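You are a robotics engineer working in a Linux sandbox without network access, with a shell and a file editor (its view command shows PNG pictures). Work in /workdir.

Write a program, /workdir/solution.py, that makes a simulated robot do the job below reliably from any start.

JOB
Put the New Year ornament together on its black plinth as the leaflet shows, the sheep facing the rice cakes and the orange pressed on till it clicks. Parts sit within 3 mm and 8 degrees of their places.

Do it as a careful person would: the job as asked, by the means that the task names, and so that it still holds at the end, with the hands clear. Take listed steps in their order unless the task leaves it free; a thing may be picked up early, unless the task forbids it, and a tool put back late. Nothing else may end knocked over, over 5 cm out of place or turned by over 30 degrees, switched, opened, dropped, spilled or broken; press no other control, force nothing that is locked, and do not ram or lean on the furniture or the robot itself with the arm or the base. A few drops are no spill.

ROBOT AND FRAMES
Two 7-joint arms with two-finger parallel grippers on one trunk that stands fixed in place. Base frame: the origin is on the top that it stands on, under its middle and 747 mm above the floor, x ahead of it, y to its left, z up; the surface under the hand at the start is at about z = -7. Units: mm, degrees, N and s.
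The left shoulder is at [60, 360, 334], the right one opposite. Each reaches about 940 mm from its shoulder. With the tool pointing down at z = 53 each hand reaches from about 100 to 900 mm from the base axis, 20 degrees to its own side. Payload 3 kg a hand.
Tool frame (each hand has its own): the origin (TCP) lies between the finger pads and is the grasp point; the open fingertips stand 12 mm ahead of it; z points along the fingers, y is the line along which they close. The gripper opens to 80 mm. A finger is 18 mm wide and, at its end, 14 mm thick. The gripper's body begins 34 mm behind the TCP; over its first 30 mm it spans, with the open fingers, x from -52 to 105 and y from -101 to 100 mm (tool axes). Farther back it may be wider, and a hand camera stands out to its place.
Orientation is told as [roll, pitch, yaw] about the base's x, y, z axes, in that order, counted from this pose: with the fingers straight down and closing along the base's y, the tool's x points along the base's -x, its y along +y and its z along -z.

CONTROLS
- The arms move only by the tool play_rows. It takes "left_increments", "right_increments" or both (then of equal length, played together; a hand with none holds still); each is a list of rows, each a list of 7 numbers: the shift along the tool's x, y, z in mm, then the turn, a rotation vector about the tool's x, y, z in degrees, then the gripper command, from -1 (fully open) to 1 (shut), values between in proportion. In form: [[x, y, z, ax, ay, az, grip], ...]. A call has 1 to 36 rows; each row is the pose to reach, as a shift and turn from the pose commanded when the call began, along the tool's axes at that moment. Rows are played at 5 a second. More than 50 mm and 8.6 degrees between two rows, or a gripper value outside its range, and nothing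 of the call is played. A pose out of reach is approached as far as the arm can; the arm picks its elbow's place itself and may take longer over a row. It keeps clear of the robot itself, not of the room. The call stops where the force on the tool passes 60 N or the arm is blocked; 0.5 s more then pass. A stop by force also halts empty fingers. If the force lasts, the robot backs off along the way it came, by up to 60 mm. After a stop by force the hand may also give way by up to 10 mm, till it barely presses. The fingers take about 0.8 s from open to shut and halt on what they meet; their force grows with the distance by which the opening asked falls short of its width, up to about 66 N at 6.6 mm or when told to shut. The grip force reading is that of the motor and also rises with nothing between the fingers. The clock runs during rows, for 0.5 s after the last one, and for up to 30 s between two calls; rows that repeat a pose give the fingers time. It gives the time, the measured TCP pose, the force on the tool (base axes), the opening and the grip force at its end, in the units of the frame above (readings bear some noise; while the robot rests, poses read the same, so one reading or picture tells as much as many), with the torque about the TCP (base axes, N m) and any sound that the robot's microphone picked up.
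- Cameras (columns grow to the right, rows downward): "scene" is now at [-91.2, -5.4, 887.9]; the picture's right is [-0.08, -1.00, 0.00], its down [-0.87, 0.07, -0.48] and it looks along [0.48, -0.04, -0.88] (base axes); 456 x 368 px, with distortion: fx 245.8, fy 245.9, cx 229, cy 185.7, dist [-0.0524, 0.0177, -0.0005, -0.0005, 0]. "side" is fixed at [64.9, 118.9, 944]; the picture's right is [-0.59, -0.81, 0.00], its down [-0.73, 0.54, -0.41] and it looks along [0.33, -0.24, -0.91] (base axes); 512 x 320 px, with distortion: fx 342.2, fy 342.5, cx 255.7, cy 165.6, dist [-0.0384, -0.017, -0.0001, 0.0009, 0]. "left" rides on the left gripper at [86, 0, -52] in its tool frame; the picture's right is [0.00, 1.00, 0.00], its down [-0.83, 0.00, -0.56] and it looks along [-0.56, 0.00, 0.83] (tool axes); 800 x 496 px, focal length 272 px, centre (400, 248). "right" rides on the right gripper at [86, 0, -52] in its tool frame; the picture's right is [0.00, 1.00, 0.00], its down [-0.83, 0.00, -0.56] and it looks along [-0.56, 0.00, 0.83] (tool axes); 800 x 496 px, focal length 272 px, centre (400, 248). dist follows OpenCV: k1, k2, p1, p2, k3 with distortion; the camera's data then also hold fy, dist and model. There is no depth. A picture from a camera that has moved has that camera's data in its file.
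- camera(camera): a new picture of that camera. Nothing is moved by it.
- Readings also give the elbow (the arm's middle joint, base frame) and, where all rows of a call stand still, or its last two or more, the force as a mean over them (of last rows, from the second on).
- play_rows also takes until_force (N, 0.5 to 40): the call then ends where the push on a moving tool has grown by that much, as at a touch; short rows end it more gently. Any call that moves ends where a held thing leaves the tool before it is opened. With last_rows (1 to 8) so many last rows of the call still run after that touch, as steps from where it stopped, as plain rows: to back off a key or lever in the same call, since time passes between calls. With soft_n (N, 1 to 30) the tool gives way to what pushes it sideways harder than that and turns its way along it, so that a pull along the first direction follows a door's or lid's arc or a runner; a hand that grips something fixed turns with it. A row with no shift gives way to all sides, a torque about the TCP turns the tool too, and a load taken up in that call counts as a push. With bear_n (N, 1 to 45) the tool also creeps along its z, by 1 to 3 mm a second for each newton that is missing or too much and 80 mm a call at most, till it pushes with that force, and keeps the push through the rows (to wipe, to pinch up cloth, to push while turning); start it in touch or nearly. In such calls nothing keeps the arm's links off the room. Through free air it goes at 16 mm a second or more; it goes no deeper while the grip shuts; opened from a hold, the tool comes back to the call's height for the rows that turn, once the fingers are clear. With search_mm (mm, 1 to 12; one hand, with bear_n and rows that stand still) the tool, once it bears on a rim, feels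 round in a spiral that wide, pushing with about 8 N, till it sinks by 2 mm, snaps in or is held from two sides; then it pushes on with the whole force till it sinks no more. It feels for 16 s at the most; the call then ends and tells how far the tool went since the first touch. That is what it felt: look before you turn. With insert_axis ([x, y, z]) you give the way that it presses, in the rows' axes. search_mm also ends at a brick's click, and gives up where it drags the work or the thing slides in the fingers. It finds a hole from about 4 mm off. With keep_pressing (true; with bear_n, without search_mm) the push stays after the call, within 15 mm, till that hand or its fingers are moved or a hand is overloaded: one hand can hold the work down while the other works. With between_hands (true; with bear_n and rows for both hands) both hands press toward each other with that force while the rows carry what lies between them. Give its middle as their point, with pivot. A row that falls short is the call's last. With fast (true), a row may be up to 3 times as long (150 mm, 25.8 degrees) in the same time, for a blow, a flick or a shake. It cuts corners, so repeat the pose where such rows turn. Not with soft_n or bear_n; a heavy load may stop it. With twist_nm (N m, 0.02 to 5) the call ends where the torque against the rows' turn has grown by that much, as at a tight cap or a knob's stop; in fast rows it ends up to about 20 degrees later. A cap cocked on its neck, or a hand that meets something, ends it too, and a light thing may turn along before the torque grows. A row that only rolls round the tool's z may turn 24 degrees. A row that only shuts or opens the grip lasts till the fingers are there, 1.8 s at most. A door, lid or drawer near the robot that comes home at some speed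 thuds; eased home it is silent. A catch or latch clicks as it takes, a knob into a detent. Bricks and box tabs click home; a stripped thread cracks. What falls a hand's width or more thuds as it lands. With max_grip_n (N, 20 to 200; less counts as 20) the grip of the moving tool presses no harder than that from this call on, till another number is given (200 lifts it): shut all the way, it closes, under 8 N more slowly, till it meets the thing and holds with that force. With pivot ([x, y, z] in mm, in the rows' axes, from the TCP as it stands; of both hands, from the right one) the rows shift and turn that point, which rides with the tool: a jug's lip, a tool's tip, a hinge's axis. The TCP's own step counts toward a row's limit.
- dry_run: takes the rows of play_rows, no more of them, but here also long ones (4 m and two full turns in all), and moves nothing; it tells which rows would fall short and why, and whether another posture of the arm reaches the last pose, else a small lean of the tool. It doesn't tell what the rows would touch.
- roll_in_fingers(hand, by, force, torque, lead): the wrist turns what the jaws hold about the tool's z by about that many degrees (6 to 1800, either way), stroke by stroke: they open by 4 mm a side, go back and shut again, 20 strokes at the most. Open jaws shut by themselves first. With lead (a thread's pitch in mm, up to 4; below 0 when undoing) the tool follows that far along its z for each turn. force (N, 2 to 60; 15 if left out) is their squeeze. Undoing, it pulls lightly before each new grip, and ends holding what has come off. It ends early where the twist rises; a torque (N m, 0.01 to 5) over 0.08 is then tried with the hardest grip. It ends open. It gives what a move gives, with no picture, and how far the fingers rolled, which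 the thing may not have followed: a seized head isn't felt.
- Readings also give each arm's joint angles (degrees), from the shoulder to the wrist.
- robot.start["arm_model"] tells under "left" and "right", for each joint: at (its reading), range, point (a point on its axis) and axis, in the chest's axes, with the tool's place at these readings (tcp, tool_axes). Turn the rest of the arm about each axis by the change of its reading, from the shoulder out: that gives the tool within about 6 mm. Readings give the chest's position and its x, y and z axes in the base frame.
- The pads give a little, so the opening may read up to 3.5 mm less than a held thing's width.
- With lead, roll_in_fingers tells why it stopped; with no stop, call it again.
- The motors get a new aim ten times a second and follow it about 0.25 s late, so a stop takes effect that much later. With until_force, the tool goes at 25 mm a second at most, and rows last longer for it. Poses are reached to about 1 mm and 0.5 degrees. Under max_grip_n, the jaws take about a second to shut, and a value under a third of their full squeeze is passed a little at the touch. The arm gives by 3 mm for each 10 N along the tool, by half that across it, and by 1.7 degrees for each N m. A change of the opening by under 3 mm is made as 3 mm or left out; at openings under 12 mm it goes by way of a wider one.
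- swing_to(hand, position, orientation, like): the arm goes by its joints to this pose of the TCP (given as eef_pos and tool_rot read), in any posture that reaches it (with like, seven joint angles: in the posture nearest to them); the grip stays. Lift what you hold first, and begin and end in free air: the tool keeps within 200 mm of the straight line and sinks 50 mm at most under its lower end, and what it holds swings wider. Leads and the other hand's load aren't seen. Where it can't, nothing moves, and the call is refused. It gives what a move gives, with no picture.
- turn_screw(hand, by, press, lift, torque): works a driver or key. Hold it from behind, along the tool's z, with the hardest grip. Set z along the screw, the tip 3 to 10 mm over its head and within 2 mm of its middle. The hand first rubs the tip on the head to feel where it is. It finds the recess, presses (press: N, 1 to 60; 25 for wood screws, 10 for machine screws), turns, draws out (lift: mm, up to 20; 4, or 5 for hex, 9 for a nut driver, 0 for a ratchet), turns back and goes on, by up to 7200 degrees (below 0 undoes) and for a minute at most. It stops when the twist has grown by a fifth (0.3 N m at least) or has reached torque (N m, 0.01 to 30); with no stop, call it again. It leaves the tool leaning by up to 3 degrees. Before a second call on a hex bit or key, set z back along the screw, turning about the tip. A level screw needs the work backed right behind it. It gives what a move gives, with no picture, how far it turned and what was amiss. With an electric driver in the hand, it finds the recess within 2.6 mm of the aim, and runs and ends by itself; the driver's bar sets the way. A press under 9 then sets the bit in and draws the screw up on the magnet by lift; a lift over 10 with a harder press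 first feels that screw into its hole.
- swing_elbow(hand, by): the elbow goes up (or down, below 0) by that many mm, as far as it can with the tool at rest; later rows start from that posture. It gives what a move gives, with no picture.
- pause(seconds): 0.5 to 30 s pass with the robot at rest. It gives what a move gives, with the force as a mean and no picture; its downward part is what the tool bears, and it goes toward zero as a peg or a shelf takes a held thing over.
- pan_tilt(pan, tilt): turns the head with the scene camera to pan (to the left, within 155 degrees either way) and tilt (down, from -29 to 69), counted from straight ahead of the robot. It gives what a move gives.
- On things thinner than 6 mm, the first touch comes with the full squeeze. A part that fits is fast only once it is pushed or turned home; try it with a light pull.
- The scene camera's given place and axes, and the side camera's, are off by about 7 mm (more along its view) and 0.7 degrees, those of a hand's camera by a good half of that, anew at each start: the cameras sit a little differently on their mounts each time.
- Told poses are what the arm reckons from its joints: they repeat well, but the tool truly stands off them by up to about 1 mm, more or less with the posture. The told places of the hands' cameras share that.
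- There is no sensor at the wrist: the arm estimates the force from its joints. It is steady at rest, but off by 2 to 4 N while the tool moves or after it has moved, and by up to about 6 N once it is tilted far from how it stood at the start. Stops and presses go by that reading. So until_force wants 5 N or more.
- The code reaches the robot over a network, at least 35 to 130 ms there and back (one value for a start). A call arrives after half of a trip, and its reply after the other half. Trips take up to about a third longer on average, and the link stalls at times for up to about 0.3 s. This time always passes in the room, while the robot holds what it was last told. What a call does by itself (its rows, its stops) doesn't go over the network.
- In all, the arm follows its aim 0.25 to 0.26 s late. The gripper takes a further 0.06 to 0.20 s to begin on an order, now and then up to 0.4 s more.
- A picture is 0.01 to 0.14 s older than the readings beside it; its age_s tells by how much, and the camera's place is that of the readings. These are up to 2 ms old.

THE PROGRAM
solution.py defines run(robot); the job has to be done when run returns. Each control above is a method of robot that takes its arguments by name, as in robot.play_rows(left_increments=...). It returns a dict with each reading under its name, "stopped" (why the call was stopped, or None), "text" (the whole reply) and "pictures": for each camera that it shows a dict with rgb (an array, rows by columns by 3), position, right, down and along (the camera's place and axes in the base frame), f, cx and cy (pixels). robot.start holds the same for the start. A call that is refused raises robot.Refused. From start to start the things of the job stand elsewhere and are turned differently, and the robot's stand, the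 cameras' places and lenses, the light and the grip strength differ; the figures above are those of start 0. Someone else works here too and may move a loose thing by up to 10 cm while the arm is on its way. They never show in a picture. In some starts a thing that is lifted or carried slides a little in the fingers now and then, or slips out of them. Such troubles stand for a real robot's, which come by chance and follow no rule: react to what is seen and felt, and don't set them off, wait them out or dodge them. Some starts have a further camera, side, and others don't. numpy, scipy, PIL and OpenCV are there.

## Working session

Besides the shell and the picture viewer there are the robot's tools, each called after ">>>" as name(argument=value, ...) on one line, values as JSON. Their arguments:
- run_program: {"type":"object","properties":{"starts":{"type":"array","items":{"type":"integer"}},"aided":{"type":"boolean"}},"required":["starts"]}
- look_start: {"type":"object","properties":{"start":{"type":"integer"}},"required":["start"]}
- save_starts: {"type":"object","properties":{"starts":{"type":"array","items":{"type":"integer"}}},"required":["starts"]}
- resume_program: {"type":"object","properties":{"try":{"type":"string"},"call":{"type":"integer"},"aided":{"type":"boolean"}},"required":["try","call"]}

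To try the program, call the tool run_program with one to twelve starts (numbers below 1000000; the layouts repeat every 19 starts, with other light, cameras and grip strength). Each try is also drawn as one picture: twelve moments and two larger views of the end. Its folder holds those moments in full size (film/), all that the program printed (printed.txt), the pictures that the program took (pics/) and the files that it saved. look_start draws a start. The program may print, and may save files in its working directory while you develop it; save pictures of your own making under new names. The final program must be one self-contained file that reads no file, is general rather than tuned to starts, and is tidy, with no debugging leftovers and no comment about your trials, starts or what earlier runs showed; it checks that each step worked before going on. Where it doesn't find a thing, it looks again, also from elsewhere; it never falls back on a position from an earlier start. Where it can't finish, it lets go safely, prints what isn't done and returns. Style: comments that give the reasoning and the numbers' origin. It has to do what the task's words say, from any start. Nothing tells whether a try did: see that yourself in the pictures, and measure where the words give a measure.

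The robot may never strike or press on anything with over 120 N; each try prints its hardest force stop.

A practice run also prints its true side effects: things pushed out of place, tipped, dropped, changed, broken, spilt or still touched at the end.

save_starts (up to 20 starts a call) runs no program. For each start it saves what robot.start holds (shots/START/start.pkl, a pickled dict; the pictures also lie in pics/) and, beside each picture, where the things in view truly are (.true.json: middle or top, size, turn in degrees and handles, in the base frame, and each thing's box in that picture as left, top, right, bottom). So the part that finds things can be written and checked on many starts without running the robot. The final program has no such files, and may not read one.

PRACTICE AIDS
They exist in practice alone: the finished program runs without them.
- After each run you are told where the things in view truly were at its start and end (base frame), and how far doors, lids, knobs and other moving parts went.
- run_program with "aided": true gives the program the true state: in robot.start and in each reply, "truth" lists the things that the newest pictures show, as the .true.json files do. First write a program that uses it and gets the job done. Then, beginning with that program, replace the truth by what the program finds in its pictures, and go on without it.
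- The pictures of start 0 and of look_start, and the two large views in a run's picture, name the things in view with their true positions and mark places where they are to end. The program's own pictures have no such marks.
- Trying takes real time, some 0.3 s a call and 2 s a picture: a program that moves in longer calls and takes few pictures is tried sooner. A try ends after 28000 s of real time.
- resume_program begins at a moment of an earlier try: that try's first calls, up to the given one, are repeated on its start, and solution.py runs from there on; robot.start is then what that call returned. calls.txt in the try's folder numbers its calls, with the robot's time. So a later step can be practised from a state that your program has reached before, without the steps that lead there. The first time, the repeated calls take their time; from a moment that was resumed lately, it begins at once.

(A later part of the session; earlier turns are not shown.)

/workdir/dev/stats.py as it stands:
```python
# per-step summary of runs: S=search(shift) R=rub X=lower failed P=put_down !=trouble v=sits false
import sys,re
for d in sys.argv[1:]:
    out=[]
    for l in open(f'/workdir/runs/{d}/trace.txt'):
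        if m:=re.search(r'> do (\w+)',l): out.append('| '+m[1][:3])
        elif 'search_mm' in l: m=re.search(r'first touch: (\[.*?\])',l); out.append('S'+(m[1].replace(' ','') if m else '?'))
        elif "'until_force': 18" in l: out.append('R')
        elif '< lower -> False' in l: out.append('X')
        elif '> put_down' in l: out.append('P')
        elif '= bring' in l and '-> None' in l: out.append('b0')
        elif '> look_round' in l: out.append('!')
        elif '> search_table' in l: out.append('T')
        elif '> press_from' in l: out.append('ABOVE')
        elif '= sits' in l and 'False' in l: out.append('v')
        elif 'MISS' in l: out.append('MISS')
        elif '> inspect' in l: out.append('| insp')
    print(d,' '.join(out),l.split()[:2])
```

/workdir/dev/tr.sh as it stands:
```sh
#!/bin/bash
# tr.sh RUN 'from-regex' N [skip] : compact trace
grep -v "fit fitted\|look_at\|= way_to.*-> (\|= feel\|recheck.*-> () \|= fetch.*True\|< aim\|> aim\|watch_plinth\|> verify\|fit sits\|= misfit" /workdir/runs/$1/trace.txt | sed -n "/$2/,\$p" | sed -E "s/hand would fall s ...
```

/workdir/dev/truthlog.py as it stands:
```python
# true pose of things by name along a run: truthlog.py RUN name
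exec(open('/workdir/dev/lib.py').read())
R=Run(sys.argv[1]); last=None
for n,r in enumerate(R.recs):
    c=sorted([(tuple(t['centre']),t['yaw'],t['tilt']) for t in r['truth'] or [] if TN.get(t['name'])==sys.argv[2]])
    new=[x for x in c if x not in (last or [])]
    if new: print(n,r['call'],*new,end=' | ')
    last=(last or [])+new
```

>>> run_program(starts=[35,40,41,42,43,44,45,46,47,48,49,50], aided=true)

```text
start 35: the program ran to its end; ended at 592 s after 380 calls; force stops 0; side effects: none; picture: runs/021_start35/film.png
truly, at the start (base frame, mm): ornament plinth middle [285.0, 115.0, 41.0], turned 17.0 degrees; large rice cake middle [319.0, 306.0, 9.0], turned -108.0 degrees; small rice cake middle [212.0, -63.0, 7.0], turned -109.0 degrees; gold screen middle [294.0, -154.0, 51.0], turned -109.0 degrees; bamboo decoration middle [418.0, 443.0, 30.0], turned -96.0 degrees; bamboo decoration middle [176.0, -221.0, 30.0], turned 171.0 degrees; greeting sign middle [403.0, 279.0, 28.0], turned -108.0 degrees; clay sheep middle [253.0, -114.0, 17.0], turned -56.0 degrees; wooden orange middle [496.0, 344.0, 4.0], turned -174.0 degrees; ornament leaflet middle [543.0, 74.0, 125.0], turned -107.0 degrees; rice cake board middle [370.0, 328.0, 3.0], turned -108.0 degrees; blue t-shirt middle [570.0, 565.0, 3.0], its own corners (two of the hem, then the upper outer ends) [[692.0, 557.0, 4.0], [675.0, 493.0, 1.0], [580.0, 487.0, 2.0], [619.0, 627.0, 4.0]], the middle of its top edge [690.0, 535.0, 0.0], 27% lying open; gold screen board middle [243.0, -117.0, 3.0], turned -109.0 degrees
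truly, at the end (base frame, mm): ornament plinth middle [285.0, 115.0, 41.0], turned 17.0 degrees; large rice cake middle [288.0, 105.0, 51.0], turned 23.0 degrees; small rice cake middle [288.0, 105.0, 71.0], turned 58.0 degrees; gold screen middle [270.0, 163.0, 64.0], turned 17.0 degrees; bamboo decoration middle [204.0, 116.0, 48.0], turned 19.0 degrees; bamboo decoration middle [352.0, 160.0, 48.0], turned 16.0 degrees; greeting sign middle [226.0, 58.0, 41.0], turned 17.0 degrees; clay sheep middle [362.0, 100.0, 30.0], turned 17.0 degrees; wooden orange middle [288.0, 104.0, 91.0], turned -72.0 degrees
The ornament is together.

start 40: the program ran to its end; ended at 660 s after 469 calls; force stops 0; side effects: none; picture: runs/021_start40/film.png
truly, at the start (base frame, mm): ornament plinth middle [288.0, -88.0, 44.0], turned 165.0 degrees; large rice cake middle [312.0, 132.0, 10.0], turned -105.0 degrees; small rice cake middle [262.0, -328.0, 8.0], turned -77.0 degrees; gold screen middle [385.0, -365.0, 55.0], turned -77.0 degrees; bamboo decoration middle [258.0, 258.0, 33.0], turned 109.0 degrees; bamboo decoration middle [445.0, -495.0, 9.0], turned -168.0 degrees; greeting sign middle [402.0, 108.0, 30.0], turned -105.0 degrees; clay sheep middle [293.0, -253.0, 13.0], turned 52.0 degrees; wooden orange middle [342.0, 45.0, 5.0], turned 48.0 degrees; ornament leaflet middle [571.0, -103.0, 126.0], turned -93.0 degrees; blue t-shirt middle [504.0, 406.0, 4.0], its own corners (two of the hem, then the upper outer ends) [[625.0, 424.0, 5.0], [621.0, 357.0, 2.0], [529.0, 332.0, 3.0], [539.0, 477.0, 5.0]], the middle of its top edge [628.0, 401.0, 1.0], 27% lying open; rice cake board middle [365.0, 158.0, 5.0], turned -105.0 degrees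; yuzu soap middle [703.0, 400.0, 5.0], turned -93.0 degrees; gold screen board middle [319.0, -360.0, 5.0], turned -77.0 degrees
truly, at the end (base frame, mm): ornament plinth middle [288.0, -88.0, 44.0], turned 165.0 degrees; large rice cake middle [291.0, -77.0, 55.0], turned 48.0 degrees; small rice cake middle [290.0, -76.0, 76.0], turned 122.0 degrees; gold screen middle [274.0, -139.0, 69.0], turned 165.0 degrees; bamboo decoration middle [359.0, -133.0, 52.0], turned 166.0 degrees; bamboo decoration middle [203.0, -92.0, 52.0], turned 163.0 degrees; greeting sign middle [371.0, -70.0, 44.0], turned 165.0 degrees; clay sheep middle [227.0, -31.0, 32.0], turned 165.0 degrees; wooden orange middle [291.0, -76.0, 97.0], turned 50.0 degrees
large cake: the large cake is not where it was
sheep: the sheep slipped out of the fingers
The ornament is together.

start 41: the program ran to its end; ended at 646 s after 394 calls; force stops 0; side effects: none; picture: runs/021_start41/film.png
truly, at the start (base frame, mm): ornament plinth middle [265.0, -60.0, 43.0], turned -150.0 degrees; large rice cake middle [236.0, 191.0, 10.0], turned -85.0 degrees; small rice cake middle [267.0, -226.0, 8.0], turned -85.0 degrees; gold screen middle [383.0, -279.0, 54.0], turned -85.0 degrees; bamboo decoration middle [240.0, 125.0, 32.0], turned -6.0 degrees; bamboo decoration middle [300.0, -310.0, 38.0], turned 163.0 degrees; greeting sign middle [327.0, 199.0, 30.0], turned -85.0 degrees; clay sheep middle [317.0, -366.0, 13.0], turned -3.0 degrees; wooden orange middle [300.0, 131.0, 5.0], turned 171.0 degrees; ornament leaflet middle [520.0, -70.0, 126.0], turned -86.0 degrees; rice cake board middle [276.0, 233.0, 5.0], turned -85.0 degrees; gold screen board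 middle [319.0, -265.0, 5.0], turned -85.0 degrees; yuzu soap middle [577.0, 520.0, 6.0], turned -85.0 degrees; blue t-shirt middle [379.0, 499.0, 5.0], its own corners (two of the hem, then the upper outer ends) [[496.0, 532.0, 5.0], [502.0, 466.0, 2.0], [414.0, 429.0, 3.0], [404.0, 574.0, 5.0]], the middle of its top edge [503.0, 510.0, 1.0], 27% lying open
truly, at the end (base frame, mm): ornament plinth middle [264.0, -59.0, 43.0], turned -150.0 degrees; large rice cake middle [259.0, -49.0, 54.0], turned -83.0 degrees; small rice cake middle [259.0, -49.0, 75.0], turned 0.0 degrees; gold screen middle [290.0, -104.0, 68.0], turned -150.0 degrees; bamboo decoration middle [346.0, -41.0, 51.0], turned -150.0 degrees; bamboo decoration middle [208.0, -120.0, 51.0], turned -148.0 degrees; greeting sign middle [310.0, 12.0, 43.0], turned -150.0 degrees; clay sheep middle [183.0, -62.0, 32.0], turned -150.0 degrees; wooden orange middle [259.0, -49.0, 96.0], turned 178.0 degrees
The ornament is together.

start 42: the program ran to its end; ended at 648 s after 435 calls; force stops 0; side effects: none; picture: runs/021_start42/film.png
truly, at the start (base frame, mm): ornament plinth middle [318.0, 1.0, 47.0], turned 164.0 degrees; large rice cake middle [335.0, 158.0, 14.0], turned -98.0 degrees; small rice cake middle [249.0, -276.0, 12.0], turned -86.0 degrees; gold screen middle [361.0, -331.0, 57.0], turned -86.0 degrees; bamboo decoration middle [298.0, 304.0, 35.0], turned -76.0 degrees; bamboo decoration middle [315.0, -359.0, 41.0], turned -33.0 degrees; greeting sign middle [424.0, 145.0, 33.0], turned -98.0 degrees; clay sheep middle [229.0, -389.0, 22.0], turned 8.0 degrees; wooden orange middle [507.0, 255.0, 9.0], turned 15.0 degrees; ornament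 leaflet middle [569.0, -64.0, 130.0], turned -101.0 degrees; blue t-shirt middle [544.0, 423.0, 9.0], its own corners (two of the hem, then the upper outer ends) [[667.0, 429.0, 9.0], [657.0, 363.0, 6.0], [563.0, 347.0, 7.0], [587.0, 491.0, 9.0]], the middle of its top edge [668.0, 406.0, 5.0], 27% lying open; rice cake board middle [383.0, 189.0, 9.0], turned -98.0 degrees; gold screen board middle [299.0, -316.0, 9.0], turned -86.0 degrees; yuzu soap middle [742.0, 399.0, 27.0], turned 85.0 degrees
truly, at the end (base frame, mm): ornament plinth middle [318.0, 1.0, 47.0], turned 164.0 degrees; large rice cake middle [321.0, 12.0, 57.0], turned 141.0 degrees; small rice cake middle [321.0, 12.0, 77.0], turned 29.0 degrees; gold screen middle [304.0, -48.0, 71.0], turned 164.0 degrees; bamboo decoration middle [235.0, -1.0, 54.0], turned 163.0 degrees; bamboo decoration middle [386.0, -44.0, 54.0], turned 164.0 degrees; greeting sign middle [399.0, 17.0, 47.0], turned 164.0 degrees; clay sheep middle [261.0, 57.0, 35.0], turned 164.0 degrees; wooden orange middle [321.0, 12.0, 98.0], turned 75.0 degrees
The ornament is together.

start 43: the program ran to its end; ended at 510 s after 359 calls; force stops 0; side effects: none; picture: runs/021_start43/film.png
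truly, at the start (base frame, mm): ornament plinth middle [290.0, -69.0, 50.0], turned -36.0 degrees; large rice cake middle [231.0, 174.0, 16.0], turned -75.0 degrees; small rice cake middle [341.0, -281.0, 14.0], turned -73.0 degrees; gold screen middle [467.0, -309.0, 61.0], turned -73.0 degrees; bamboo decoration middle [259.0, 98.0, 38.0], turned -4.0 degrees; bamboo decoration middle [419.0, -360.0, 44.0], turned 95.0 degrees; greeting sign middle [321.0, 198.0, 36.0], turned -75.0 degrees; clay sheep middle [412.0, -305.0, 24.0], turned 22.0 degrees; wooden orange middle [370.0, 301.0, 11.0], turned 81.0 degrees; ornament leaflet middle [545.0, 35.0, 131.0], turned -75.0 degrees; rice cake board middle [264.0, 223.0, 11.0], turned -75.0 degrees; yuzu soap middle [516.0, 538.0, 12.0], turned -75.0 degrees; blue t-shirt middle [325.0, 483.0, 10.0], its own corners (two of the hem, then the upper outer ends) [[435.0, 537.0, 10.0], [452.0, 472.0, 7.0], [372.0, 420.0, 8.0], [337.0, 561.0, 10.0]], the middle of its top edge [445.0, 516.0, 6.0], 27% lying open; gold screen board middle [401.0, -309.0, 11.0], turned -73.0 degrees
truly, at the end (base frame, mm): ornament plinth middle [289.0, -69.0, 50.0], turned -37.0 degrees; large rice cake middle [283.0, -79.0, 61.0], turned -84.0 degrees; small rice cake middle [283.0, -79.0, 82.0], turned 27.0 degrees; gold screen middle [321.0, -27.0, 75.0], turned -37.0 degrees; bamboo decoration middle [370.0, -97.0, 58.0], turned -38.0 degrees; bamboo decoration middle [239.0, 0.0, 58.0], turned -35.0 degrees; greeting sign middle [205.0, -55.0, 50.0], turned -36.0 degrees; clay sheep middle [326.0, -144.0, 38.0], turned -37.0 degrees; wooden orange middle [282.0, -78.0, 103.0], turned 109.0 degrees
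The ornament is together.

start 44: the program ran to its end; ended at 601 s after 398 calls; force stops 0; side effects: none; picture: runs/021_start44/film.png
truly, at the start (base frame, mm): ornament plinth middle [274.0, -64.0, 46.0], turned -106.0 degrees; large rice cake middle [295.0, 161.0, 13.0], turned -81.0 degrees; small rice cake middle [360.0, -244.0, 11.0], turned -86.0 degrees; gold screen middle [472.0, -298.0, 56.0], turned -86.0 degrees; bamboo decoration middle [255.0, 242.0, 40.0], turned -170.0 degrees; bamboo decoration middle [438.0, -337.0, 40.0], turned 97.0 degrees; greeting sign middle [383.0, 176.0, 32.0], turned -81.0 degrees; clay sheep middle [429.0, -228.0, 21.0], turned -27.0 degrees; wooden orange middle [345.0, 309.0, 8.0], turned 33.0 degrees; ornament leaflet middle [592.0, 2.0, 129.0], turned -79.0 degrees; yuzu soap middle [610.0, 534.0, 8.0], turned -81.0 degrees; blue t-shirt middle [414.0, 499.0, 8.0], its own corners (two of the hem, then the upper outer ends) [[529.0, 541.0, 8.0], [539.0, 475.0, 5.0], [454.0, 432.0, 6.0], [434.0, 576.0, 8.0]], the middle of its top edge [537.0, 519.0, 4.0], 27% lying open; gold screen board middle [410.0, -283.0, 8.0], turned -86.0 degrees; rice cake board middle [330.0, 205.0, 8.0], turned -81.0 degrees
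truly, at the end (base frame, mm): ornament plinth middle [273.0, -64.0, 46.0], turned -106.0 degrees; large rice cake middle [262.0, -61.0, 56.0], turned -126.0 degrees; small rice cake middle [262.0, -61.0, 76.0], turned -167.0 degrees; gold screen middle [322.0, -78.0, 70.0], turned -106.0 degrees; bamboo decoration middle [275.0, -146.0, 53.0], turned -105.0 degrees; bamboo decoration middle [318.0, 5.0, 53.0], turned -105.0 degrees; greeting sign middle [257.0, 17.0, 46.0], turned -106.0 degrees; clay sheep middle [217.0, -122.0, 34.0], turned -106.0 degrees; wooden orange middle [262.0, -61.0, 97.0], turned 75.0 degrees
The ornament is together.

start 45: the program ran to its end; ended at 594 s after 417 calls; force stops 0; side effects: none; picture: runs/021_start45/film.png
truly, at the start (base frame, mm): 
truly, at the end (base frame, mm): ornament plinth middle [277.0, -16.0, 45.0], turned 173.0 degrees; large rice cake middle [279.0, -4.0, 56.0], turned 149.0 degrees; small rice cake middle [279.0, -5.0, 76.0], turned -74.0 degrees; gold screen middle [271.0, -68.0, 69.0], turned 173.0 degrees; bamboo decoration middle [194.0, -31.0, 53.0], turned 171.0 degrees; bamboo decoration middle [354.0, -51.0, 53.0], turned 174.0 degrees; greeting sign middle [358.0, 13.0, 45.0], turned 173.0 degrees; clay sheep middle [210.0, 32.0, 33.0], turned 173.0 degrees; wooden orange middle [279.0, -4.0, 97.0], turned 33.0 degrees
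sheep: the sheep does not sit in its place
The ornament is together.

start 46: the program ran to its end; ended at 603 s after 402 calls; force stops 0; side effects: none; picture: runs/021_start46/film.png
truly, at the start (base frame, mm): ornament plinth middle [285.0, 75.0, 42.0], turned -159.0 degrees; large rice cake middle [354.0, 273.0, 10.0], turned -106.0 degrees; small rice cake middle [224.0, -152.0, 8.0], turned -99.0 degrees; gold screen middle [321.0, -231.0, 53.0], turned -99.0 degrees; bamboo decoration middle [433.0, 329.0, 37.0], turned -157.0 degrees; bamboo decoration middle [272.0, -228.0, 37.0], turned 168.0 degrees; greeting sign middle [440.0, 248.0, 29.0], turned -106.0 degrees; clay sheep middle [186.0, -242.0, 18.0], turned 71.0 degrees; wooden orange middle [350.0, 380.0, 10.0], turned 35.0 degrees; ornament leaflet middle [572.0, 70.0, 126.0], turned -104.0 degrees; blue t-shirt middle [603.0, 525.0, 5.0], its own corners (two of the hem, then the upper outer ends) [[725.0, 517.0, 5.0], [708.0, 453.0, 2.0], [613.0, 447.0, 3.0], [652.0, 587.0, 5.0]], the middle of its top edge [724.0, 494.0, 1.0], 27% lying open; rice cake board middle [405.0, 297.0, 5.0], turned -106.0 degrees; yuzu soap middle [797.0, 479.0, 22.0], turned -108.0 degrees
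truly, at the end (base frame, mm): ornament plinth middle [284.0, 75.0, 42.0], turned -160.0 degrees; large rice cake middle [280.0, 85.0, 53.0], turned -56.0 degrees; small rice cake middle [280.0, 85.0, 73.0], turned 144.0 degrees; gold screen middle [301.0, 27.0, 66.0], turned -160.0 degrees; bamboo decoration middle [365.0, 79.0, 50.0], turned -158.0 degrees; bamboo decoration middle [219.0, 25.0, 50.0], turned -160.0 degrees; greeting sign middle [340.0, 135.0, 42.0], turned -159.0 degrees; clay sheep middle [204.0, 86.0, 31.0], turned -160.0 degrees; wooden orange middle [280.0, 85.0, 94.0], turned 49.0 degrees
The ornament is together.

start 47: the program ran to its end; ended at 721 s after 486 calls; force stops 0; side effects: none; picture: runs/021_start47/film.png
truly, at the start (base frame, mm): ornament plinth middle [251.0, -52.0, 47.0], turned 103.0 degrees; large rice cake middle [281.0, 172.0, 13.0], turned -90.0 degrees; small rice cake middle [264.0, -238.0, 12.0], turned -95.0 degrees; gold screen middle [370.0, -312.0, 59.0], turned -95.0 degrees; bamboo decoration middle [345.0, 248.0, 42.0], turned -8.0 degrees; bamboo decoration middle [236.0, -386.0, 36.0], turned -136.0 degrees; greeting sign middle [374.0, 172.0, 34.0], turned -90.0 degrees; clay sheep middle [333.0, -251.0, 22.0], turned -133.0 degrees; wooden orange middle [402.0, 251.0, 14.0], turned 45.0 degrees; ornament leaflet middle [544.0, -40.0, 129.0], turned -90.0 degrees; yuzu soap middle [652.0, 470.0, 9.0], turned -90.0 degrees; blue t-shirt middle [453.0, 466.0, 7.0], its own corners (two of the hem, then the upper outer ends) [[573.0, 489.0, 8.0], [572.0, 422.0, 5.0], [481.0, 393.0, 6.0], [485.0, 538.0, 8.0]], the middle of its top edge [577.0, 467.0, 4.0], 27% lying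 open; rice cake board middle [325.0, 211.0, 8.0], turned -90.0 degrees
truly, at the end (base frame, mm): ornament plinth middle [250.0, -52.0, 47.0], turned 103.0 degrees; large rice cake middle [262.0, -49.0, 59.0], turned 21.0 degrees; small rice cake middle [262.0, -50.0, 79.0], turned 48.0 degrees; gold screen middle [199.0, -64.0, 72.0], turned 103.0 degrees; bamboo decoration middle [245.0, -137.0, 55.0], turned 105.0 degrees; bamboo decoration middle [207.0, 21.0, 55.0], turned 102.0 degrees; greeting sign middle [307.0, -118.0, 47.0], turned 103.0 degrees; clay sheep middle [271.0, 29.0, 36.0], turned 103.0 degrees; wooden orange middle [262.0, -49.0, 101.0], turned 40.0 degrees
bamboo: the bamboo does not sit in its place
The ornament is together.

start 48: the program ran to its end; ended at 574 s after 362 calls; force stops 0; side effects: none; picture: runs/021_start48/film.png
truly, at the start (base frame, mm): ornament plinth middle [225.0, -92.0, 43.0], turned -77.0 degrees; large rice cake middle [249.0, 115.0, 9.0], turned -66.0 degrees; small rice cake middle [299.0, -319.0, 7.0], turned -53.0 degrees; gold screen middle [430.0, -302.0, 55.0], turned -53.0 degrees; bamboo decoration middle [178.0, 89.0, 32.0], turned -77.0 degrees; bamboo decoration middle [442.0, -403.0, 32.0], turned -78.0 degrees; greeting sign middle [336.0, 154.0, 29.0], turned -66.0 degrees; clay sheep middle [369.0, -347.0, 17.0], turned 68.0 degrees; wooden orange middle [187.0, 197.0, 9.0], turned -166.0 degrees; ornament leaflet middle [542.0, -27.0, 124.0], turned -78.0 degrees; gold screen board middle [366.0, -325.0, 3.0], turned -53.0 degrees; yuzu soap middle [535.0, 494.0, 11.0], turned -78.0 degrees; blue t-shirt middle [342.0, 447.0, 3.0], its own corners (two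 of the hem, then the upper outer ends) [[454.0, 496.0, 3.0], [468.0, 431.0, 0.0], [386.0, 382.0, 1.0], [357.0, 524.0, 3.0]], the middle of its top edge [463.0, 475.0, -1.0], 27% lying open; rice cake board middle [274.0, 170.0, 3.0], turned -66.0 degrees
truly, at the end (base frame, mm): ornament plinth middle [225.0, -92.0, 43.0], turned -77.0 degrees; large rice cake middle [213.0, -95.0, 55.0], turned -100.0 degrees; small rice cake middle [213.0, -95.0, 76.0], turned -19.0 degrees; gold screen middle [277.0, -80.0, 69.0], turned -77.0 degrees; bamboo decoration middle [232.0, -6.0, 52.0], turned -77.0 degrees; bamboo decoration middle [269.0, -167.0, 52.0], turned -76.0 degrees; greeting sign middle [169.0, -25.0, 43.0], turned -77.0 degrees; clay sheep middle [203.0, -174.0, 31.0], turned -77.0 degrees; wooden orange middle [213.0, -95.0, 98.0], turned 42.0 degrees
The ornament is together.

start 49: the program ran to its end; ended at 583 s after 383 calls; force stops 0; side effects: none; picture: runs/021_start49/film.png
truly, at the start (base frame, mm): 
truly, at the end (base frame, mm): ornament plinth middle [279.0, -52.0, 43.0], turned 83.0 degrees; large rice cake middle [291.0, -54.0, 54.0], turned -3.0 degrees; small rice cake middle [291.0, -54.0, 74.0], turned -12.0 degrees; gold screen middle [227.0, -45.0, 67.0], turned 82.0 degrees; bamboo decoration middle [244.0, -128.0, 51.0], turned 84.0 degrees; bamboo decoration middle [264.0, 31.0, 51.0], turned 83.0 degrees; greeting sign middle [308.0, -132.0, 43.0], turned 82.0 degrees; clay sheep middle [327.0, 16.0, 31.0], turned 82.0 degrees; wooden orange middle [291.0, -53.0, 96.0], turned 2.0 degrees
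small cake: the small cake is not where it was
The ornament is together.

start 50: the program ran to its end; ended at 626 s after 394 calls; force stops 0; side effects: none; picture: runs/021_start50/film.png
truly, at the start (base frame, mm): ornament plinth middle [260.0, -5.0, 44.0], turned -127.0 degrees; large rice cake middle [229.0, 200.0, 11.0], turned -97.0 degrees; small rice cake middle [270.0, -232.0, 9.0], turned -100.0 degrees; gold screen middle [369.0, -313.0, 56.0], turned -100.0 degrees; bamboo decoration middle [162.0, 259.0, 33.0], turned -146.0 degrees; bamboo decoration middle [329.0, -332.0, 39.0], turned -26.0 degrees; greeting sign middle [321.0, 189.0, 31.0], turned -97.0 degrees; clay sheep middle [201.0, -202.0, 13.0], turned -44.0 degrees; wooden orange middle [356.0, 328.0, 6.0], turned 24.0 degrees; ornament leaflet middle [518.0, 4.0, 127.0], turned -85.0 degrees; yuzu soap middle [578.0, 521.0, 6.0], turned -85.0 degrees; blue t-shirt middle [380.0, 499.0, 5.0], its own corners (two of the hem, then the upper outer ends) [[497.0, 533.0, 5.0], [503.0, 467.0, 2.0], [415.0, 429.0, 3.0], [405.0, 574.0, 5.0]], the middle of its top edge [504.0, 511.0, 1.0], 27% lying open; rice cake board middle [277.0, 234.0, 6.0], turned -97.0 degrees
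truly, at the end (base frame, mm): ornament plinth middle [263.0, -4.0, 44.0], turned -127.0 degrees; large rice cake middle [253.0, 3.0, 56.0], turned -151.0 degrees; small rice cake middle [254.0, 4.0, 76.0], turned -8.0 degrees; gold screen middle [305.0, -35.0, 69.0], turned -127.0 degrees; bamboo decoration middle [235.0, -83.0, 52.0], turned -127.0 degrees; bamboo decoration middle [331.0, 45.0, 52.0], turned -127.0 degrees; greeting sign middle [277.0, 80.0, 44.0], turned -127.0 degrees; clay sheep middle [188.0, -38.0, 33.0], turned -127.0 degrees; wooden orange middle [253.0, 3.0, 97.0], turned 70.0 degrees
The ornament is together.
```

```bash
cd /workdir && export OMP_NUM_THREADS=1 OPENBLAS_NUM_THREADS=1; python3 dev/score.py $(ls runs | grep ^021); python3 dev/stats.py $(ls runs | grep ^021) | cut -c1-220; cat dev/score.py; ls runs/021_start45 runs/021_start45/film | head -40
```

```text
021_start35 scr 0.3/0/y0 bam 0.4/0/y2 bam 0.8/0/y-1 lar 0.7/1/ sma 0.7/0/ ora 0.4/0/ sig 0.4/0/y0 she 0.5/0/y0
021_start40 scr 0.3/0/y0 bam 0.9/0/y1 bam 0.5/0/y-2 lar 0.3/0/ sma 1.2/1/ ora 0.7/1/ sig 0.7/0/y0 she 0.7/0/y0
021_start41 scr 0.2/-0/y0 bam 0.6/-0/y0 bam 0.6/-0/y2 lar 0.8/-1/ sma 0.8/-1/ ora 0.8/-0/ sig 0.5/-0/y0 she 0.5/-0/y0
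021_start42 scr 0.1/0/y0 bam 0.7/0/y0 bam 0.8/0/y-1 lar 0.2/1/ sma 0.2/0/ ora 0.2/1/ sig 0.3/0/y0 she 0.5/0/y0
021_start43 scr 0.3/-1/y0 bam 0.5/-1/y2 bam 1.1/-1/y-1 lar 1.2/0/ sma 1.2/-0/ ora 0.4/0/ sig 0.8/-1/y1 she 2.2/-1/y0
021_start44 scr 0.2/-1/y0 bam 0.7/-1/y1 bam 0.2/-1/y1 lar 0.2/0/ sma 0.2/-1/ ora 0.2/1/ sig 0.1/-1/y0 she 0.9/-1/y0
021_start45 scr 0.4/1/y0 bam 0.1/1/y1 bam 0.3/1/y-2 lar 0.7/0/ sma 0.8/0/ ora 0.7/1/ sig 1.0/1/y0 she 0.6/1/y0
021_start46 scr 0.5/0/y0 bam 0.8/0/y2 bam 0.3/0/y0 lar 0.6/0/ sma 0.6/0/ ora 0.6/1/ sig 0.5/0/y1 she 1.1/0/y0
021_start47 scr 0.7/0/y0 bam 1.5/0/y2 bam 0.7/0/y-1 lar 0.6/-0/ sma 0.8/0/ ora 0.6/1/ sig 1.5/0/y0 she 1.0/0/y0
021_start48 scr 0.6/0/y0 bam 0.8/0/y0 bam 0.0/0/y1 lar 0.4/0/ sma 0.4/0/ ora 0.4/1/ sig 0.5/0/y0 she 0.3/0/y0
021_start49 scr 0.6/1/y-1 bam 1.1/1/y1 bam 0.3/1/y0 lar 0.7/0/ sma 0.7/0/ ora 0.6/1/ sig 0.4/1/y-1 she 0.8/1/y-1
021_start50 scr 0.5/-0/y0 bam 0.5/-0/y0 bam 0.4/-0/y0 lar 0.7/-0/ sma 1.0/0/ ora 0.7/1/ sig 0.6/-0/y0 she 0.7/-0/y0
021_start35 | scr | bam | bam | lar | sma | ora ABOVE | sig | she R MISS | insp ['374', '116']
021_start40 | scr | bam | bam P | lar ! | sma | ora R | sig | she ! | insp | insp ['465', '159']
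021_start41 | scr | bam | bam | lar | sma | ora | sig | she | insp ['388', '160']
021_start42 | scr | bam | bam | lar | sma | ora ABOVE | sig | she | insp | insp ['431', '123']
021_start43 | scr | bam | bam | lar | sma | ora | sig | she | insp ['355', '108']
021_start44 | scr | bam | bam P | lar | sma | ora S[0.7,0.3,-7.3] R | sig | she | insp ['393', '170']
021_start45 | scr | bam | bam | lar | sma | ora | sig | she ! | insp ['413', '106']
021_start46 | scr | bam | bam | lar | sma | ora MISS | sig | she P | insp ['398', '205']
021_start47 | scr | bam | bam P X R MISS ! | lar | sma | ora | sig | she | insp ['483', '150']
021_start48 | scr | bam | bam | lar | sma | ora | sig | she | insp ['356', '129']
021_start49 | scr | bam | bam | lar | sma ! | ora | sig | she | insp ['377', '121']
021_start50 | scr | bam | bam | lar | sma | ora | sig | she | insp ['390', '96']
# final errors from the last views' truth (aided runs)
exec(open('/workdir/dev/lib.py').read())
for d in sys.argv[1:]:
    R=Run(d); T={}
    for r in R.recs[-6:]:
        for n in set(TN.get(t['name']) for t in r['truth'] or []):
            c=[t for t in r['truth'] if TN.get(t['name'])==n]
            if len(c)>=len(T.get(n,[])): T[n]=c
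    p=T['plinth'][0]; s=p['size'][0]/220; P=frame((*p['centre'][:2],p['foot_top_z'][0]))@spin(p['yaw']); out=[]
    for st in STEPS:
        g=P@frame(np.multiply(st.seat,s)); t=min(T[st.name],key=lambda t:norm(t['centre']-g[:3,3])); e=carry(inv(g),(*t['centre'][:2],t['foot_top_z'][0]))
        if st.name=='sheep': e[0]+=3.3*s
        out.append('%s %.1f/%.0f/%s%s'%(st.name[:3],norm(e[:2]),e[2],'' if st.name in ROUND else 'y%.0f'%wrap(t['yaw']-p['yaw']),'t%d'%t['tilt'] if t['tilt'] else ''))
    print(d,' '.join(out))
runs/021_start45:
calls.txt
film
film.png
pics
printed.txt
solution.py
trace.txt
views
views.pkl

runs/021_start45/film:
00_0s.png
01_30s.png
02_58s.png
03_85s.png
04_112s.png
05_175s.png
06_207s.png
07_257s.png
08_320s.png
09_402s.png
10_501s.png
11_594s.png
```

View /workdir/runs/021_start45/film.png

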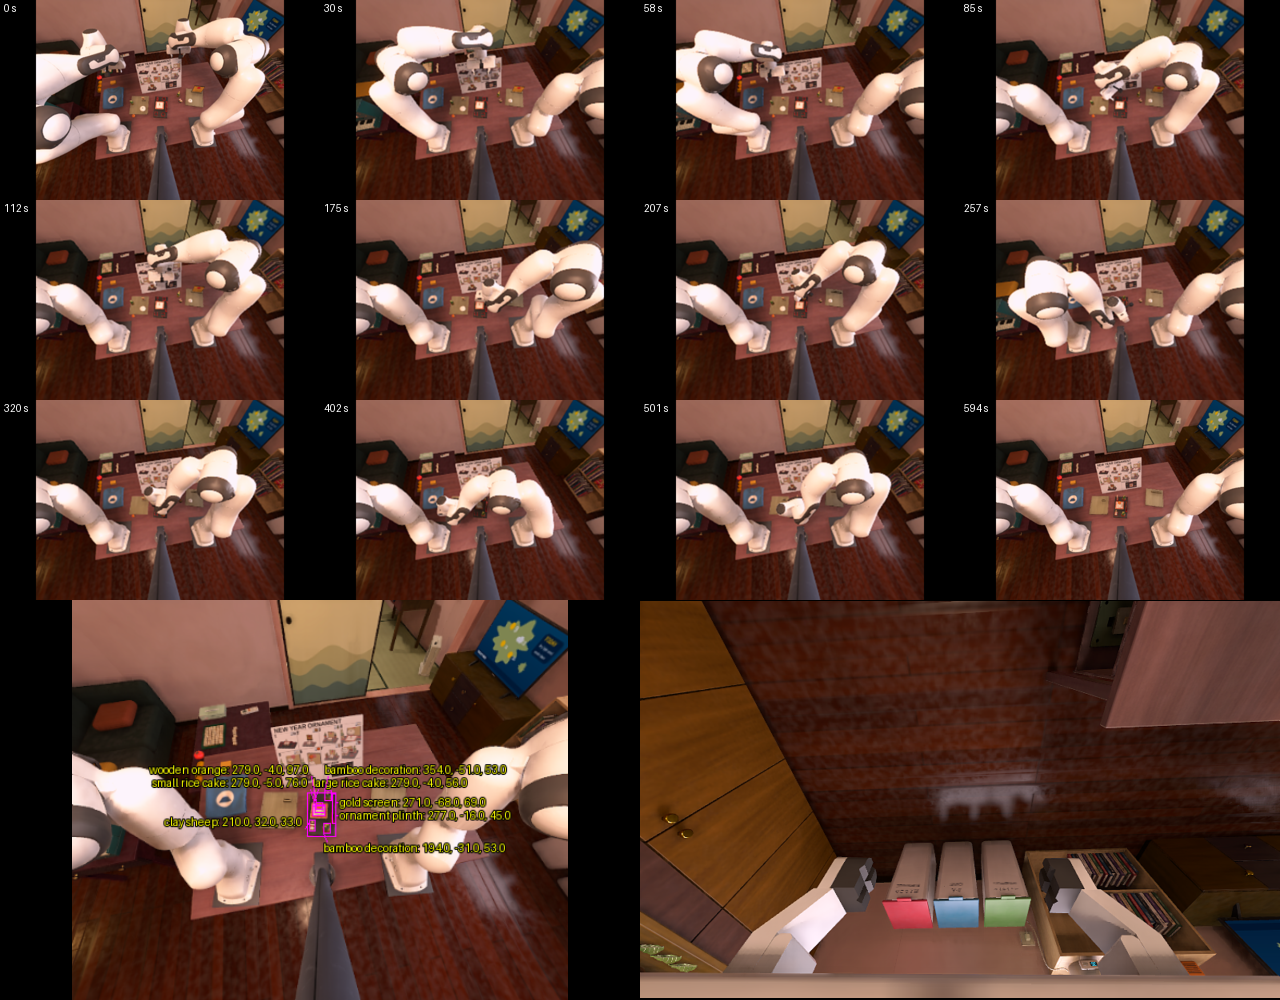

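```bash
cd /workdir && export OMP_NUM_THREADS=1 OPENBLAS_NUM_THREADS=1 && W=170 dev/tr.sh 021_start45 '> do sheep' 42; python3 dev/truthlog.py 021_start45 sheep
```

```text
 317 92 > do sheep
 325 94 > take sheep[ 327.2 -210.5 -5.7 0 0.3 21.5] Pick(right [ 28 -30 0 137 0 73 7.] grip[ 4.3 0 31.1 0 0 15 0 ] w21.2)
 329 94 settle sheep (view75) 0.54 [ 0.21 -0.08 0.03 0.01 0.06 0.23]
 331 94 settle sheep (view75, view76) 0.51 [ 0.19 -0.07 0.34 0.01 0.05 0.44]
 333 94 play r 9 [-0.2 0.5 25.3 0.1 0.4 0 0.2] uf8.0 | pos [331.5, -208.2, 26.0] F [-0.4, 1.8, -1.1] gap 33.6 0.2 | 
 334 94 play r 2 [ 0 0 0 0 0 0 1.] {} | pos [331.4, -208.2, 26.0] F [-0.3, 1.7, -1.6] gap 20.8 31.7 | 
 336 94 = watch_held right view77 -> 0.43 [ 4.31 0.49 31.12 -0.61 -0.11 15.49 0 ]
 336 94 > insert right sheep
 341 95 = watch_held right view78 -> 0.42 [ 4.39 -0.02 31.27 -0.35 -0.15 15.62 0 ]
 342 95 = bring right ((0, [206.8 32.3 13.5 -7.3 0 0 0 ]), (1.80, [206.7 31.9 15 -7.3 170.6 -22 0 ]), (2.10, [206.7 32 15.5 -7.3 167.6 -21.6 0 ]), (2.40, [206.7 32.2 16.1
 343 96 = watch_held right view79 -> 0.37 [ 4.38 0.03 31.29 -0.37 -0.33 15.53 0 ]
 344 96 play r 5 [-4.9 -6 16.6 0.3 -0.1 -0.3 1 ] uf8.0 | pos [203.3, 41.0, 59.6] F [0.0, -0.1, -1.0] gap 20.8 32.1 | 
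 345 96 = watch_held right view80 -> 0.30 [ 4.32 0.24 31.32 -0.29 -0.11 15.48 0 ]
 345 97 > lower right [207.3 33.3 16.4 -7.2 164.7 -20.7 0 ] 6.81 [7]
 349 97 play r 6 [-3.1 -2.6 9.8 -0.1 0.3 0.5 1 ] uf8.0 | pos [203.3, 40.2, 47.0] F [-0.5, -0.2, -0.9] gap 20.8 32.1 | TOUCH 
 349 97 < lower -> True 
 350 97 play r 2 [ 0 0 0 0 0 0 0.2] {} | pos [203.4, 40.9, 47.1] F [-0.7, 0.0, -0.4] gap 31.7 0.0 | 
 369 98 fit verify sheep 10 0.49 [ 0.5 1.2 2.5 14.3 0.2 -0.3]
 369 98 ! verify the sheep does not sit in its place
 369 98 ! insert the sheep does not sit in its place
 369 98 > look_round
 384 100 > take sheep[206.8 31.9 16.3 1 21.5 171.1] Pick(right [ 75 -30 0 137 0 73 -99.] grip[ 4.8 0 33 0 0 15 0 ] w21.2)
 388 100 settle sheep (view89) 0.45 [-0.07 -0.26 0.23 -0.17 0.1 0.52]
 390 100 settle sheep (view89, view90) 0.45 [ 0.09 -0.35 0.37 -0.14 -0.41 0.5 ]
 392 100 play r 9 [-0.4 0.2 25.1 0.2 -0.4 0.2 0.2] uf8.0 | pos [203.2, 40.3, 48.8] F [-1.1, 0.4, -0.4] gap 33.3 0.1 | 
 393 100 play r 2 [ 0 0 0 0 0 0 1.] {} | pos [203.2, 40.2, 48.3] F [-1.1, 1.4, -1.0] gap 20.8 31.7 | 
 395 101 = watch_held right view91 -> 0.36 [ 4.84 0.22 32.61 -0.12 -0.01 14.65 0 ]
 395 101 > insert right sheep
 399 102 = watch_held right view92 -> 0.46 [ 4.69 0.22 32.39 -0.04 0.02 14.67 0 ]
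 400 102 = bring right ((0, [207.5 33 13.8 -7.3 0 0 0 ]), (1.80, [207.4 32.6 15.2 -7.3 170.6 -22 0 ]), (2.10, [207.4 32.7 15.7 -7.3 167.6 -21.6 0 ]), (2.40, [207.4 32.8 1
 401 102 = watch_held right view93 -> 0.38 [ 4.62 0.04 32.59 0.07 -0.08 14.73 0 ]
 402 102 play r 5 [-4.1 -5 17.5 0.1 -0.2 -0.5 1 ] uf8.0 | pos [204.0, 41.1, 60.7] F [-0.8, -0.4, 0.0] gap 20.8 32.5 | 
 403 103 = watch_held right view94 -> 0.31 [ 4.68 0.01 32.63 0.05 -0.04 14.7 0 ]
 403 103 > lower right [207.5 33.1 16.5 -7.2 164.7 -20.7 0 ] 6.81 [7]
 405 103 play r 6 [-2.4 -2.7 9.8 0.1 0.2 0 1 ] uf8.0 | pos [203.5, 40.7, 48.1] F [-0.1, -1.7, 0.7] gap 20.8 32.0 | TOUCH 
 405 103 < lower -> True 
 406 103 play r 2 [ 0 0 0 0 0 0 0.2] {} | pos [203.4, 41.3, 48.4] F [-0.2, -1.5, 1.1] gap 31.7 0.2 | 
 408 103 > inspect
 408 103 = way_to right [252.7 32.7 169.7 -62.2 0 0 0 ] -> None 
 408 104 = way_to right [226.6 82.3 252.7 -62.2 0 0 0 ] -> None 
 413 106 < inspect -> True 
 413 106 > finish
0 11 ((324.0, -212.0, 14.0), 22.0, 0) | 77 336 ((324.0, -212.0, 43.0), 22.0, 0) | 78 341 ((211.0, 36.0, 194.0), 172.0, 14) | 79 343 ((211.0, 35.0, 66.0), 172.0, 14) | 80 345 ((210.0, 36.0, 48.0), 172.0, 14) | 81 352 ((210.0, 36.0, 35.0), 173.0, 14) | 91 395 ((209.0, 36.0, 65.0), 173.0, 14) | 92 399 ((211.0, 37.0, 158.0), 172.0, 14) | 93 401 ((210.0, 36.0, 66.0), 172.0, 13) | 94 403 ((211.0, 36.0, 47.0), 173.0, 14) | 95 408 ((210.0, 32.0, 33.0), 173.0, 0) | 
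```

```bash
cd /workdir && export OMP_NUM_THREADS=1 OPENBLAS_NUM_THREADS=1 && W=160 dev/tr.sh 021_start47 '> put_down' 92 | grep -v "bring\|uf8.0.*| $" | awk '/do large/{exit} {print}'; python3 dev/truthlog.py 021_start47 bamboo | sed 's/\.0//g'
```

```text
 170 108 > put_down left [206.4 21.6 16.3 -76.6 0 0 0 ] [35]
 174 110 = watch_held left view38 -> 0.48 [ -2.17 1.76 55.08 -0.64 -2.59 -14.07 0 ]
 176 112 = watch_held left view39 -> 0.44 [ -2.15 2.02 55.16 -0.7 -2.59 -14.05 0 ]
 177 112 > lower left [368 64 -3.4 43.4 0 0 0 ] 17.70
 181 112 play l 11 [ 4.8 1.7 21 0.3 0.3 -0.4 1 ] uf8.0 | pos [371.5, 63.5, 52.1] F [1.3, 0.2, -1.1] gap 17.8 28.9 | TOUCH 
 181 112 < lower -> True 
 182 112 play l 2 [ 0 0 0 0 0 0 0.3] {} | pos [371.3, 64.0, 51.9] F [0.6, -0.7, -0.4] gap 28.9 0.1 | 
 192 112 > take bamboo[ 367.5 62.9 -3.5 -0.1 0 -138.3] Pick(right [ 58 -30 0 137 0 73 -103.] grip[ -0.6 -1.9 56 -60 13 7.5 0 ] w19.1)
 196 112 settle bamboo (view42) 0.52 [ 0.34 -0.27 0 0.06 -0.07 0.79]
 198 113 settle bamboo (view42, view43) 0.50 [ 0.29 -0.16 -0.04 0.09 -0.13 0.59]
 201 114 play r 2 [0 0 0 0 0 0 1.] {} | pos [366.8, 64.1, 52.6] F [0.4, 1.2, 0.7] gap 17.9 29.1 | 
 203 114 = watch_held right view44 -> 0.36 [ -0.66 -1.16 82.94 -59.9 12.49 6.99 0 ]
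 204 114 > lower right [ 367.1 62.8 -3.6 -107.4 151.6 -96.7 0 ] -3.26
 238 114 < lower -> False 
 238 114 > insert right bamboo
 242 115 = watch_held right view45 -> 0.33 [ -0.54 -1.04 82.88 -59.96 12.52 7.08 0 ]
 244 116 = watch_held right view46 -> 0.33 [ -0.48 -0.95 82.9 -59.8 12.6 7 0 ]
 246 117 = watch_held right view47 -> 0.32 [ -0.57 -1.01 82.95 -59.99 12.48 7.1 0 ]
 246 117 > lower right [206.8 21.3 16.4 -76.6 0 0 0 ] 8.85 [7]
 250 117 play r 6 [-2.5 -0.1 11.2 0.3 0.4 0 1 ] uf8.0 | pos [208.4, 22.0, 102.3] F [0.6, -2.2, 1.6] gap 8.5 29.3 | TOUCH 
 251 118 = watch_held right view48 -> 0.34 [ -0.53 -1.38 82.98 -60.41 13.77 4.13 0 ]
 252 118 play r 3 [-1.5 0 5.8 0 0 0 1 ] uf18 | pos [209.1, 23.6, 101.5] F [0.9, 0.2, 14.2] gap 8.5 28.8 | 
 252 118 < lower -> True 
 253 118 play r 2 [0 0 0 0 0 0 0.5] {} | pos [209.1, 23.6, 101.3] F [-0.2, -1.2, 1.2] gap 19.4 0.0 | 
 254 118 MISS right [ 1.2 -1.3 5.7 0 0 0 ] [ 53.6 2.1 12.3 141.9 6.8 49.6 17.5]
 272 123 fit verify bamboo 15 0.51 [-0.2 1 4 14.1 3 0.9]
 272 123 ! verify the bamboo does not sit in its place
 272 123 ! insert the bamboo does not sit in its place
 272 123 > look_round
 287 123 > take bamboo[205.7 20.9 20.1 7.3 14.9 103.7] Pick(right [ 63 -30 0 137 0 73 18.] grip[ -0.6 -1.9 56 -60 13 7.5 0 ] w19.1)
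 291 123 settle bamboo (view57) 0.59 [ 0.33 -0.53 -0.05 -0.43 -0.21 -2.42]
 293 124 settle bamboo (view57, view58) 0.61 [ 0.08 -0.17 -0.13 -0.11 0.07 -1.97]
 296 125 play r 2 [ 0 0 0 0 0 0 1.] {} | pos [220.6, 27.0, 73.6] F [0.5, 0.3, 2.1] gap 17.9 29.2 | 
 298 126 = watch_held right view59 -> 0.67 [ -0.16 -2.11 55.91 -60.4 12.88 7.79 0 ]
 298 126 > insert right bamboo
 302 126 = watch_held right view60 -> 0.64 [ 0.04 -1.6 55.82 -60.44 13.15 7.89 0 ]
 304 127 = watch_held right view61 -> 0.65 [ -0.04 -1.97 55.88 -60.53 13.09 7.96 0 ]
 306 128 = watch_held right view62 -> 0.63 [ -0.19 -1.9 55.82 -60.46 13.05 7.99 0 ]
 306 128 > lower right [207.1 21.4 16.4 -76.6 0 0 0 ] 8.85 [7]
 310 128 < lower -> True 
 311 128 play r 2 [0 0 0 0 0 0 0.3] {} | pos [208.9, 21.9, 70.2] F [-0.4, -0.4, 0.6] gap 28.9 0.0 | 
0 11 ((236, -386, 36), -136, 0) ((345, 248, 42), -8, 0) | 29 133 ((345, 248, 72), -8, 1) | 30 138 ((245, -137, 179), 104, 1) | 31 140 ((245, -137, 89), 104, 1) | 32 142 ((245, -137, 69), 105, 0) | 33 149 ((245, -137, 55), 105, 0) | 37 170 ((236, -387, 65), -134, 3) | 38 174 ((369, 63, 179), -137, 2) | 39 176 ((368, 64, 78), -137, 2) | 40 184 ((368, 63, 36), -137, 0) | 44 203 ((371, 64, 44), -138, 5) | 45 242 ((206, 19, 186), 103, 5) | 46 244 ((207, 18, 95), 103, 5) | 47 246 ((206, 18, 76), 103, 5) | 48 251 ((206, 18, 64), 102, 5) | 49 256 ((214, 25, 58), 103, 14) | 59 298 ((214, 25, 88), 102, 14) | 60 302 ((207, 21, 180), 102, 1) | 61 304 ((207, 21, 89), 102, 0) | 62 306 ((207, 21, 70), 102, 0) | 63 313 ((207, 21, 55), 102, 0) | 87 411 ((206, 21, 55), 102, 0) | 
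```

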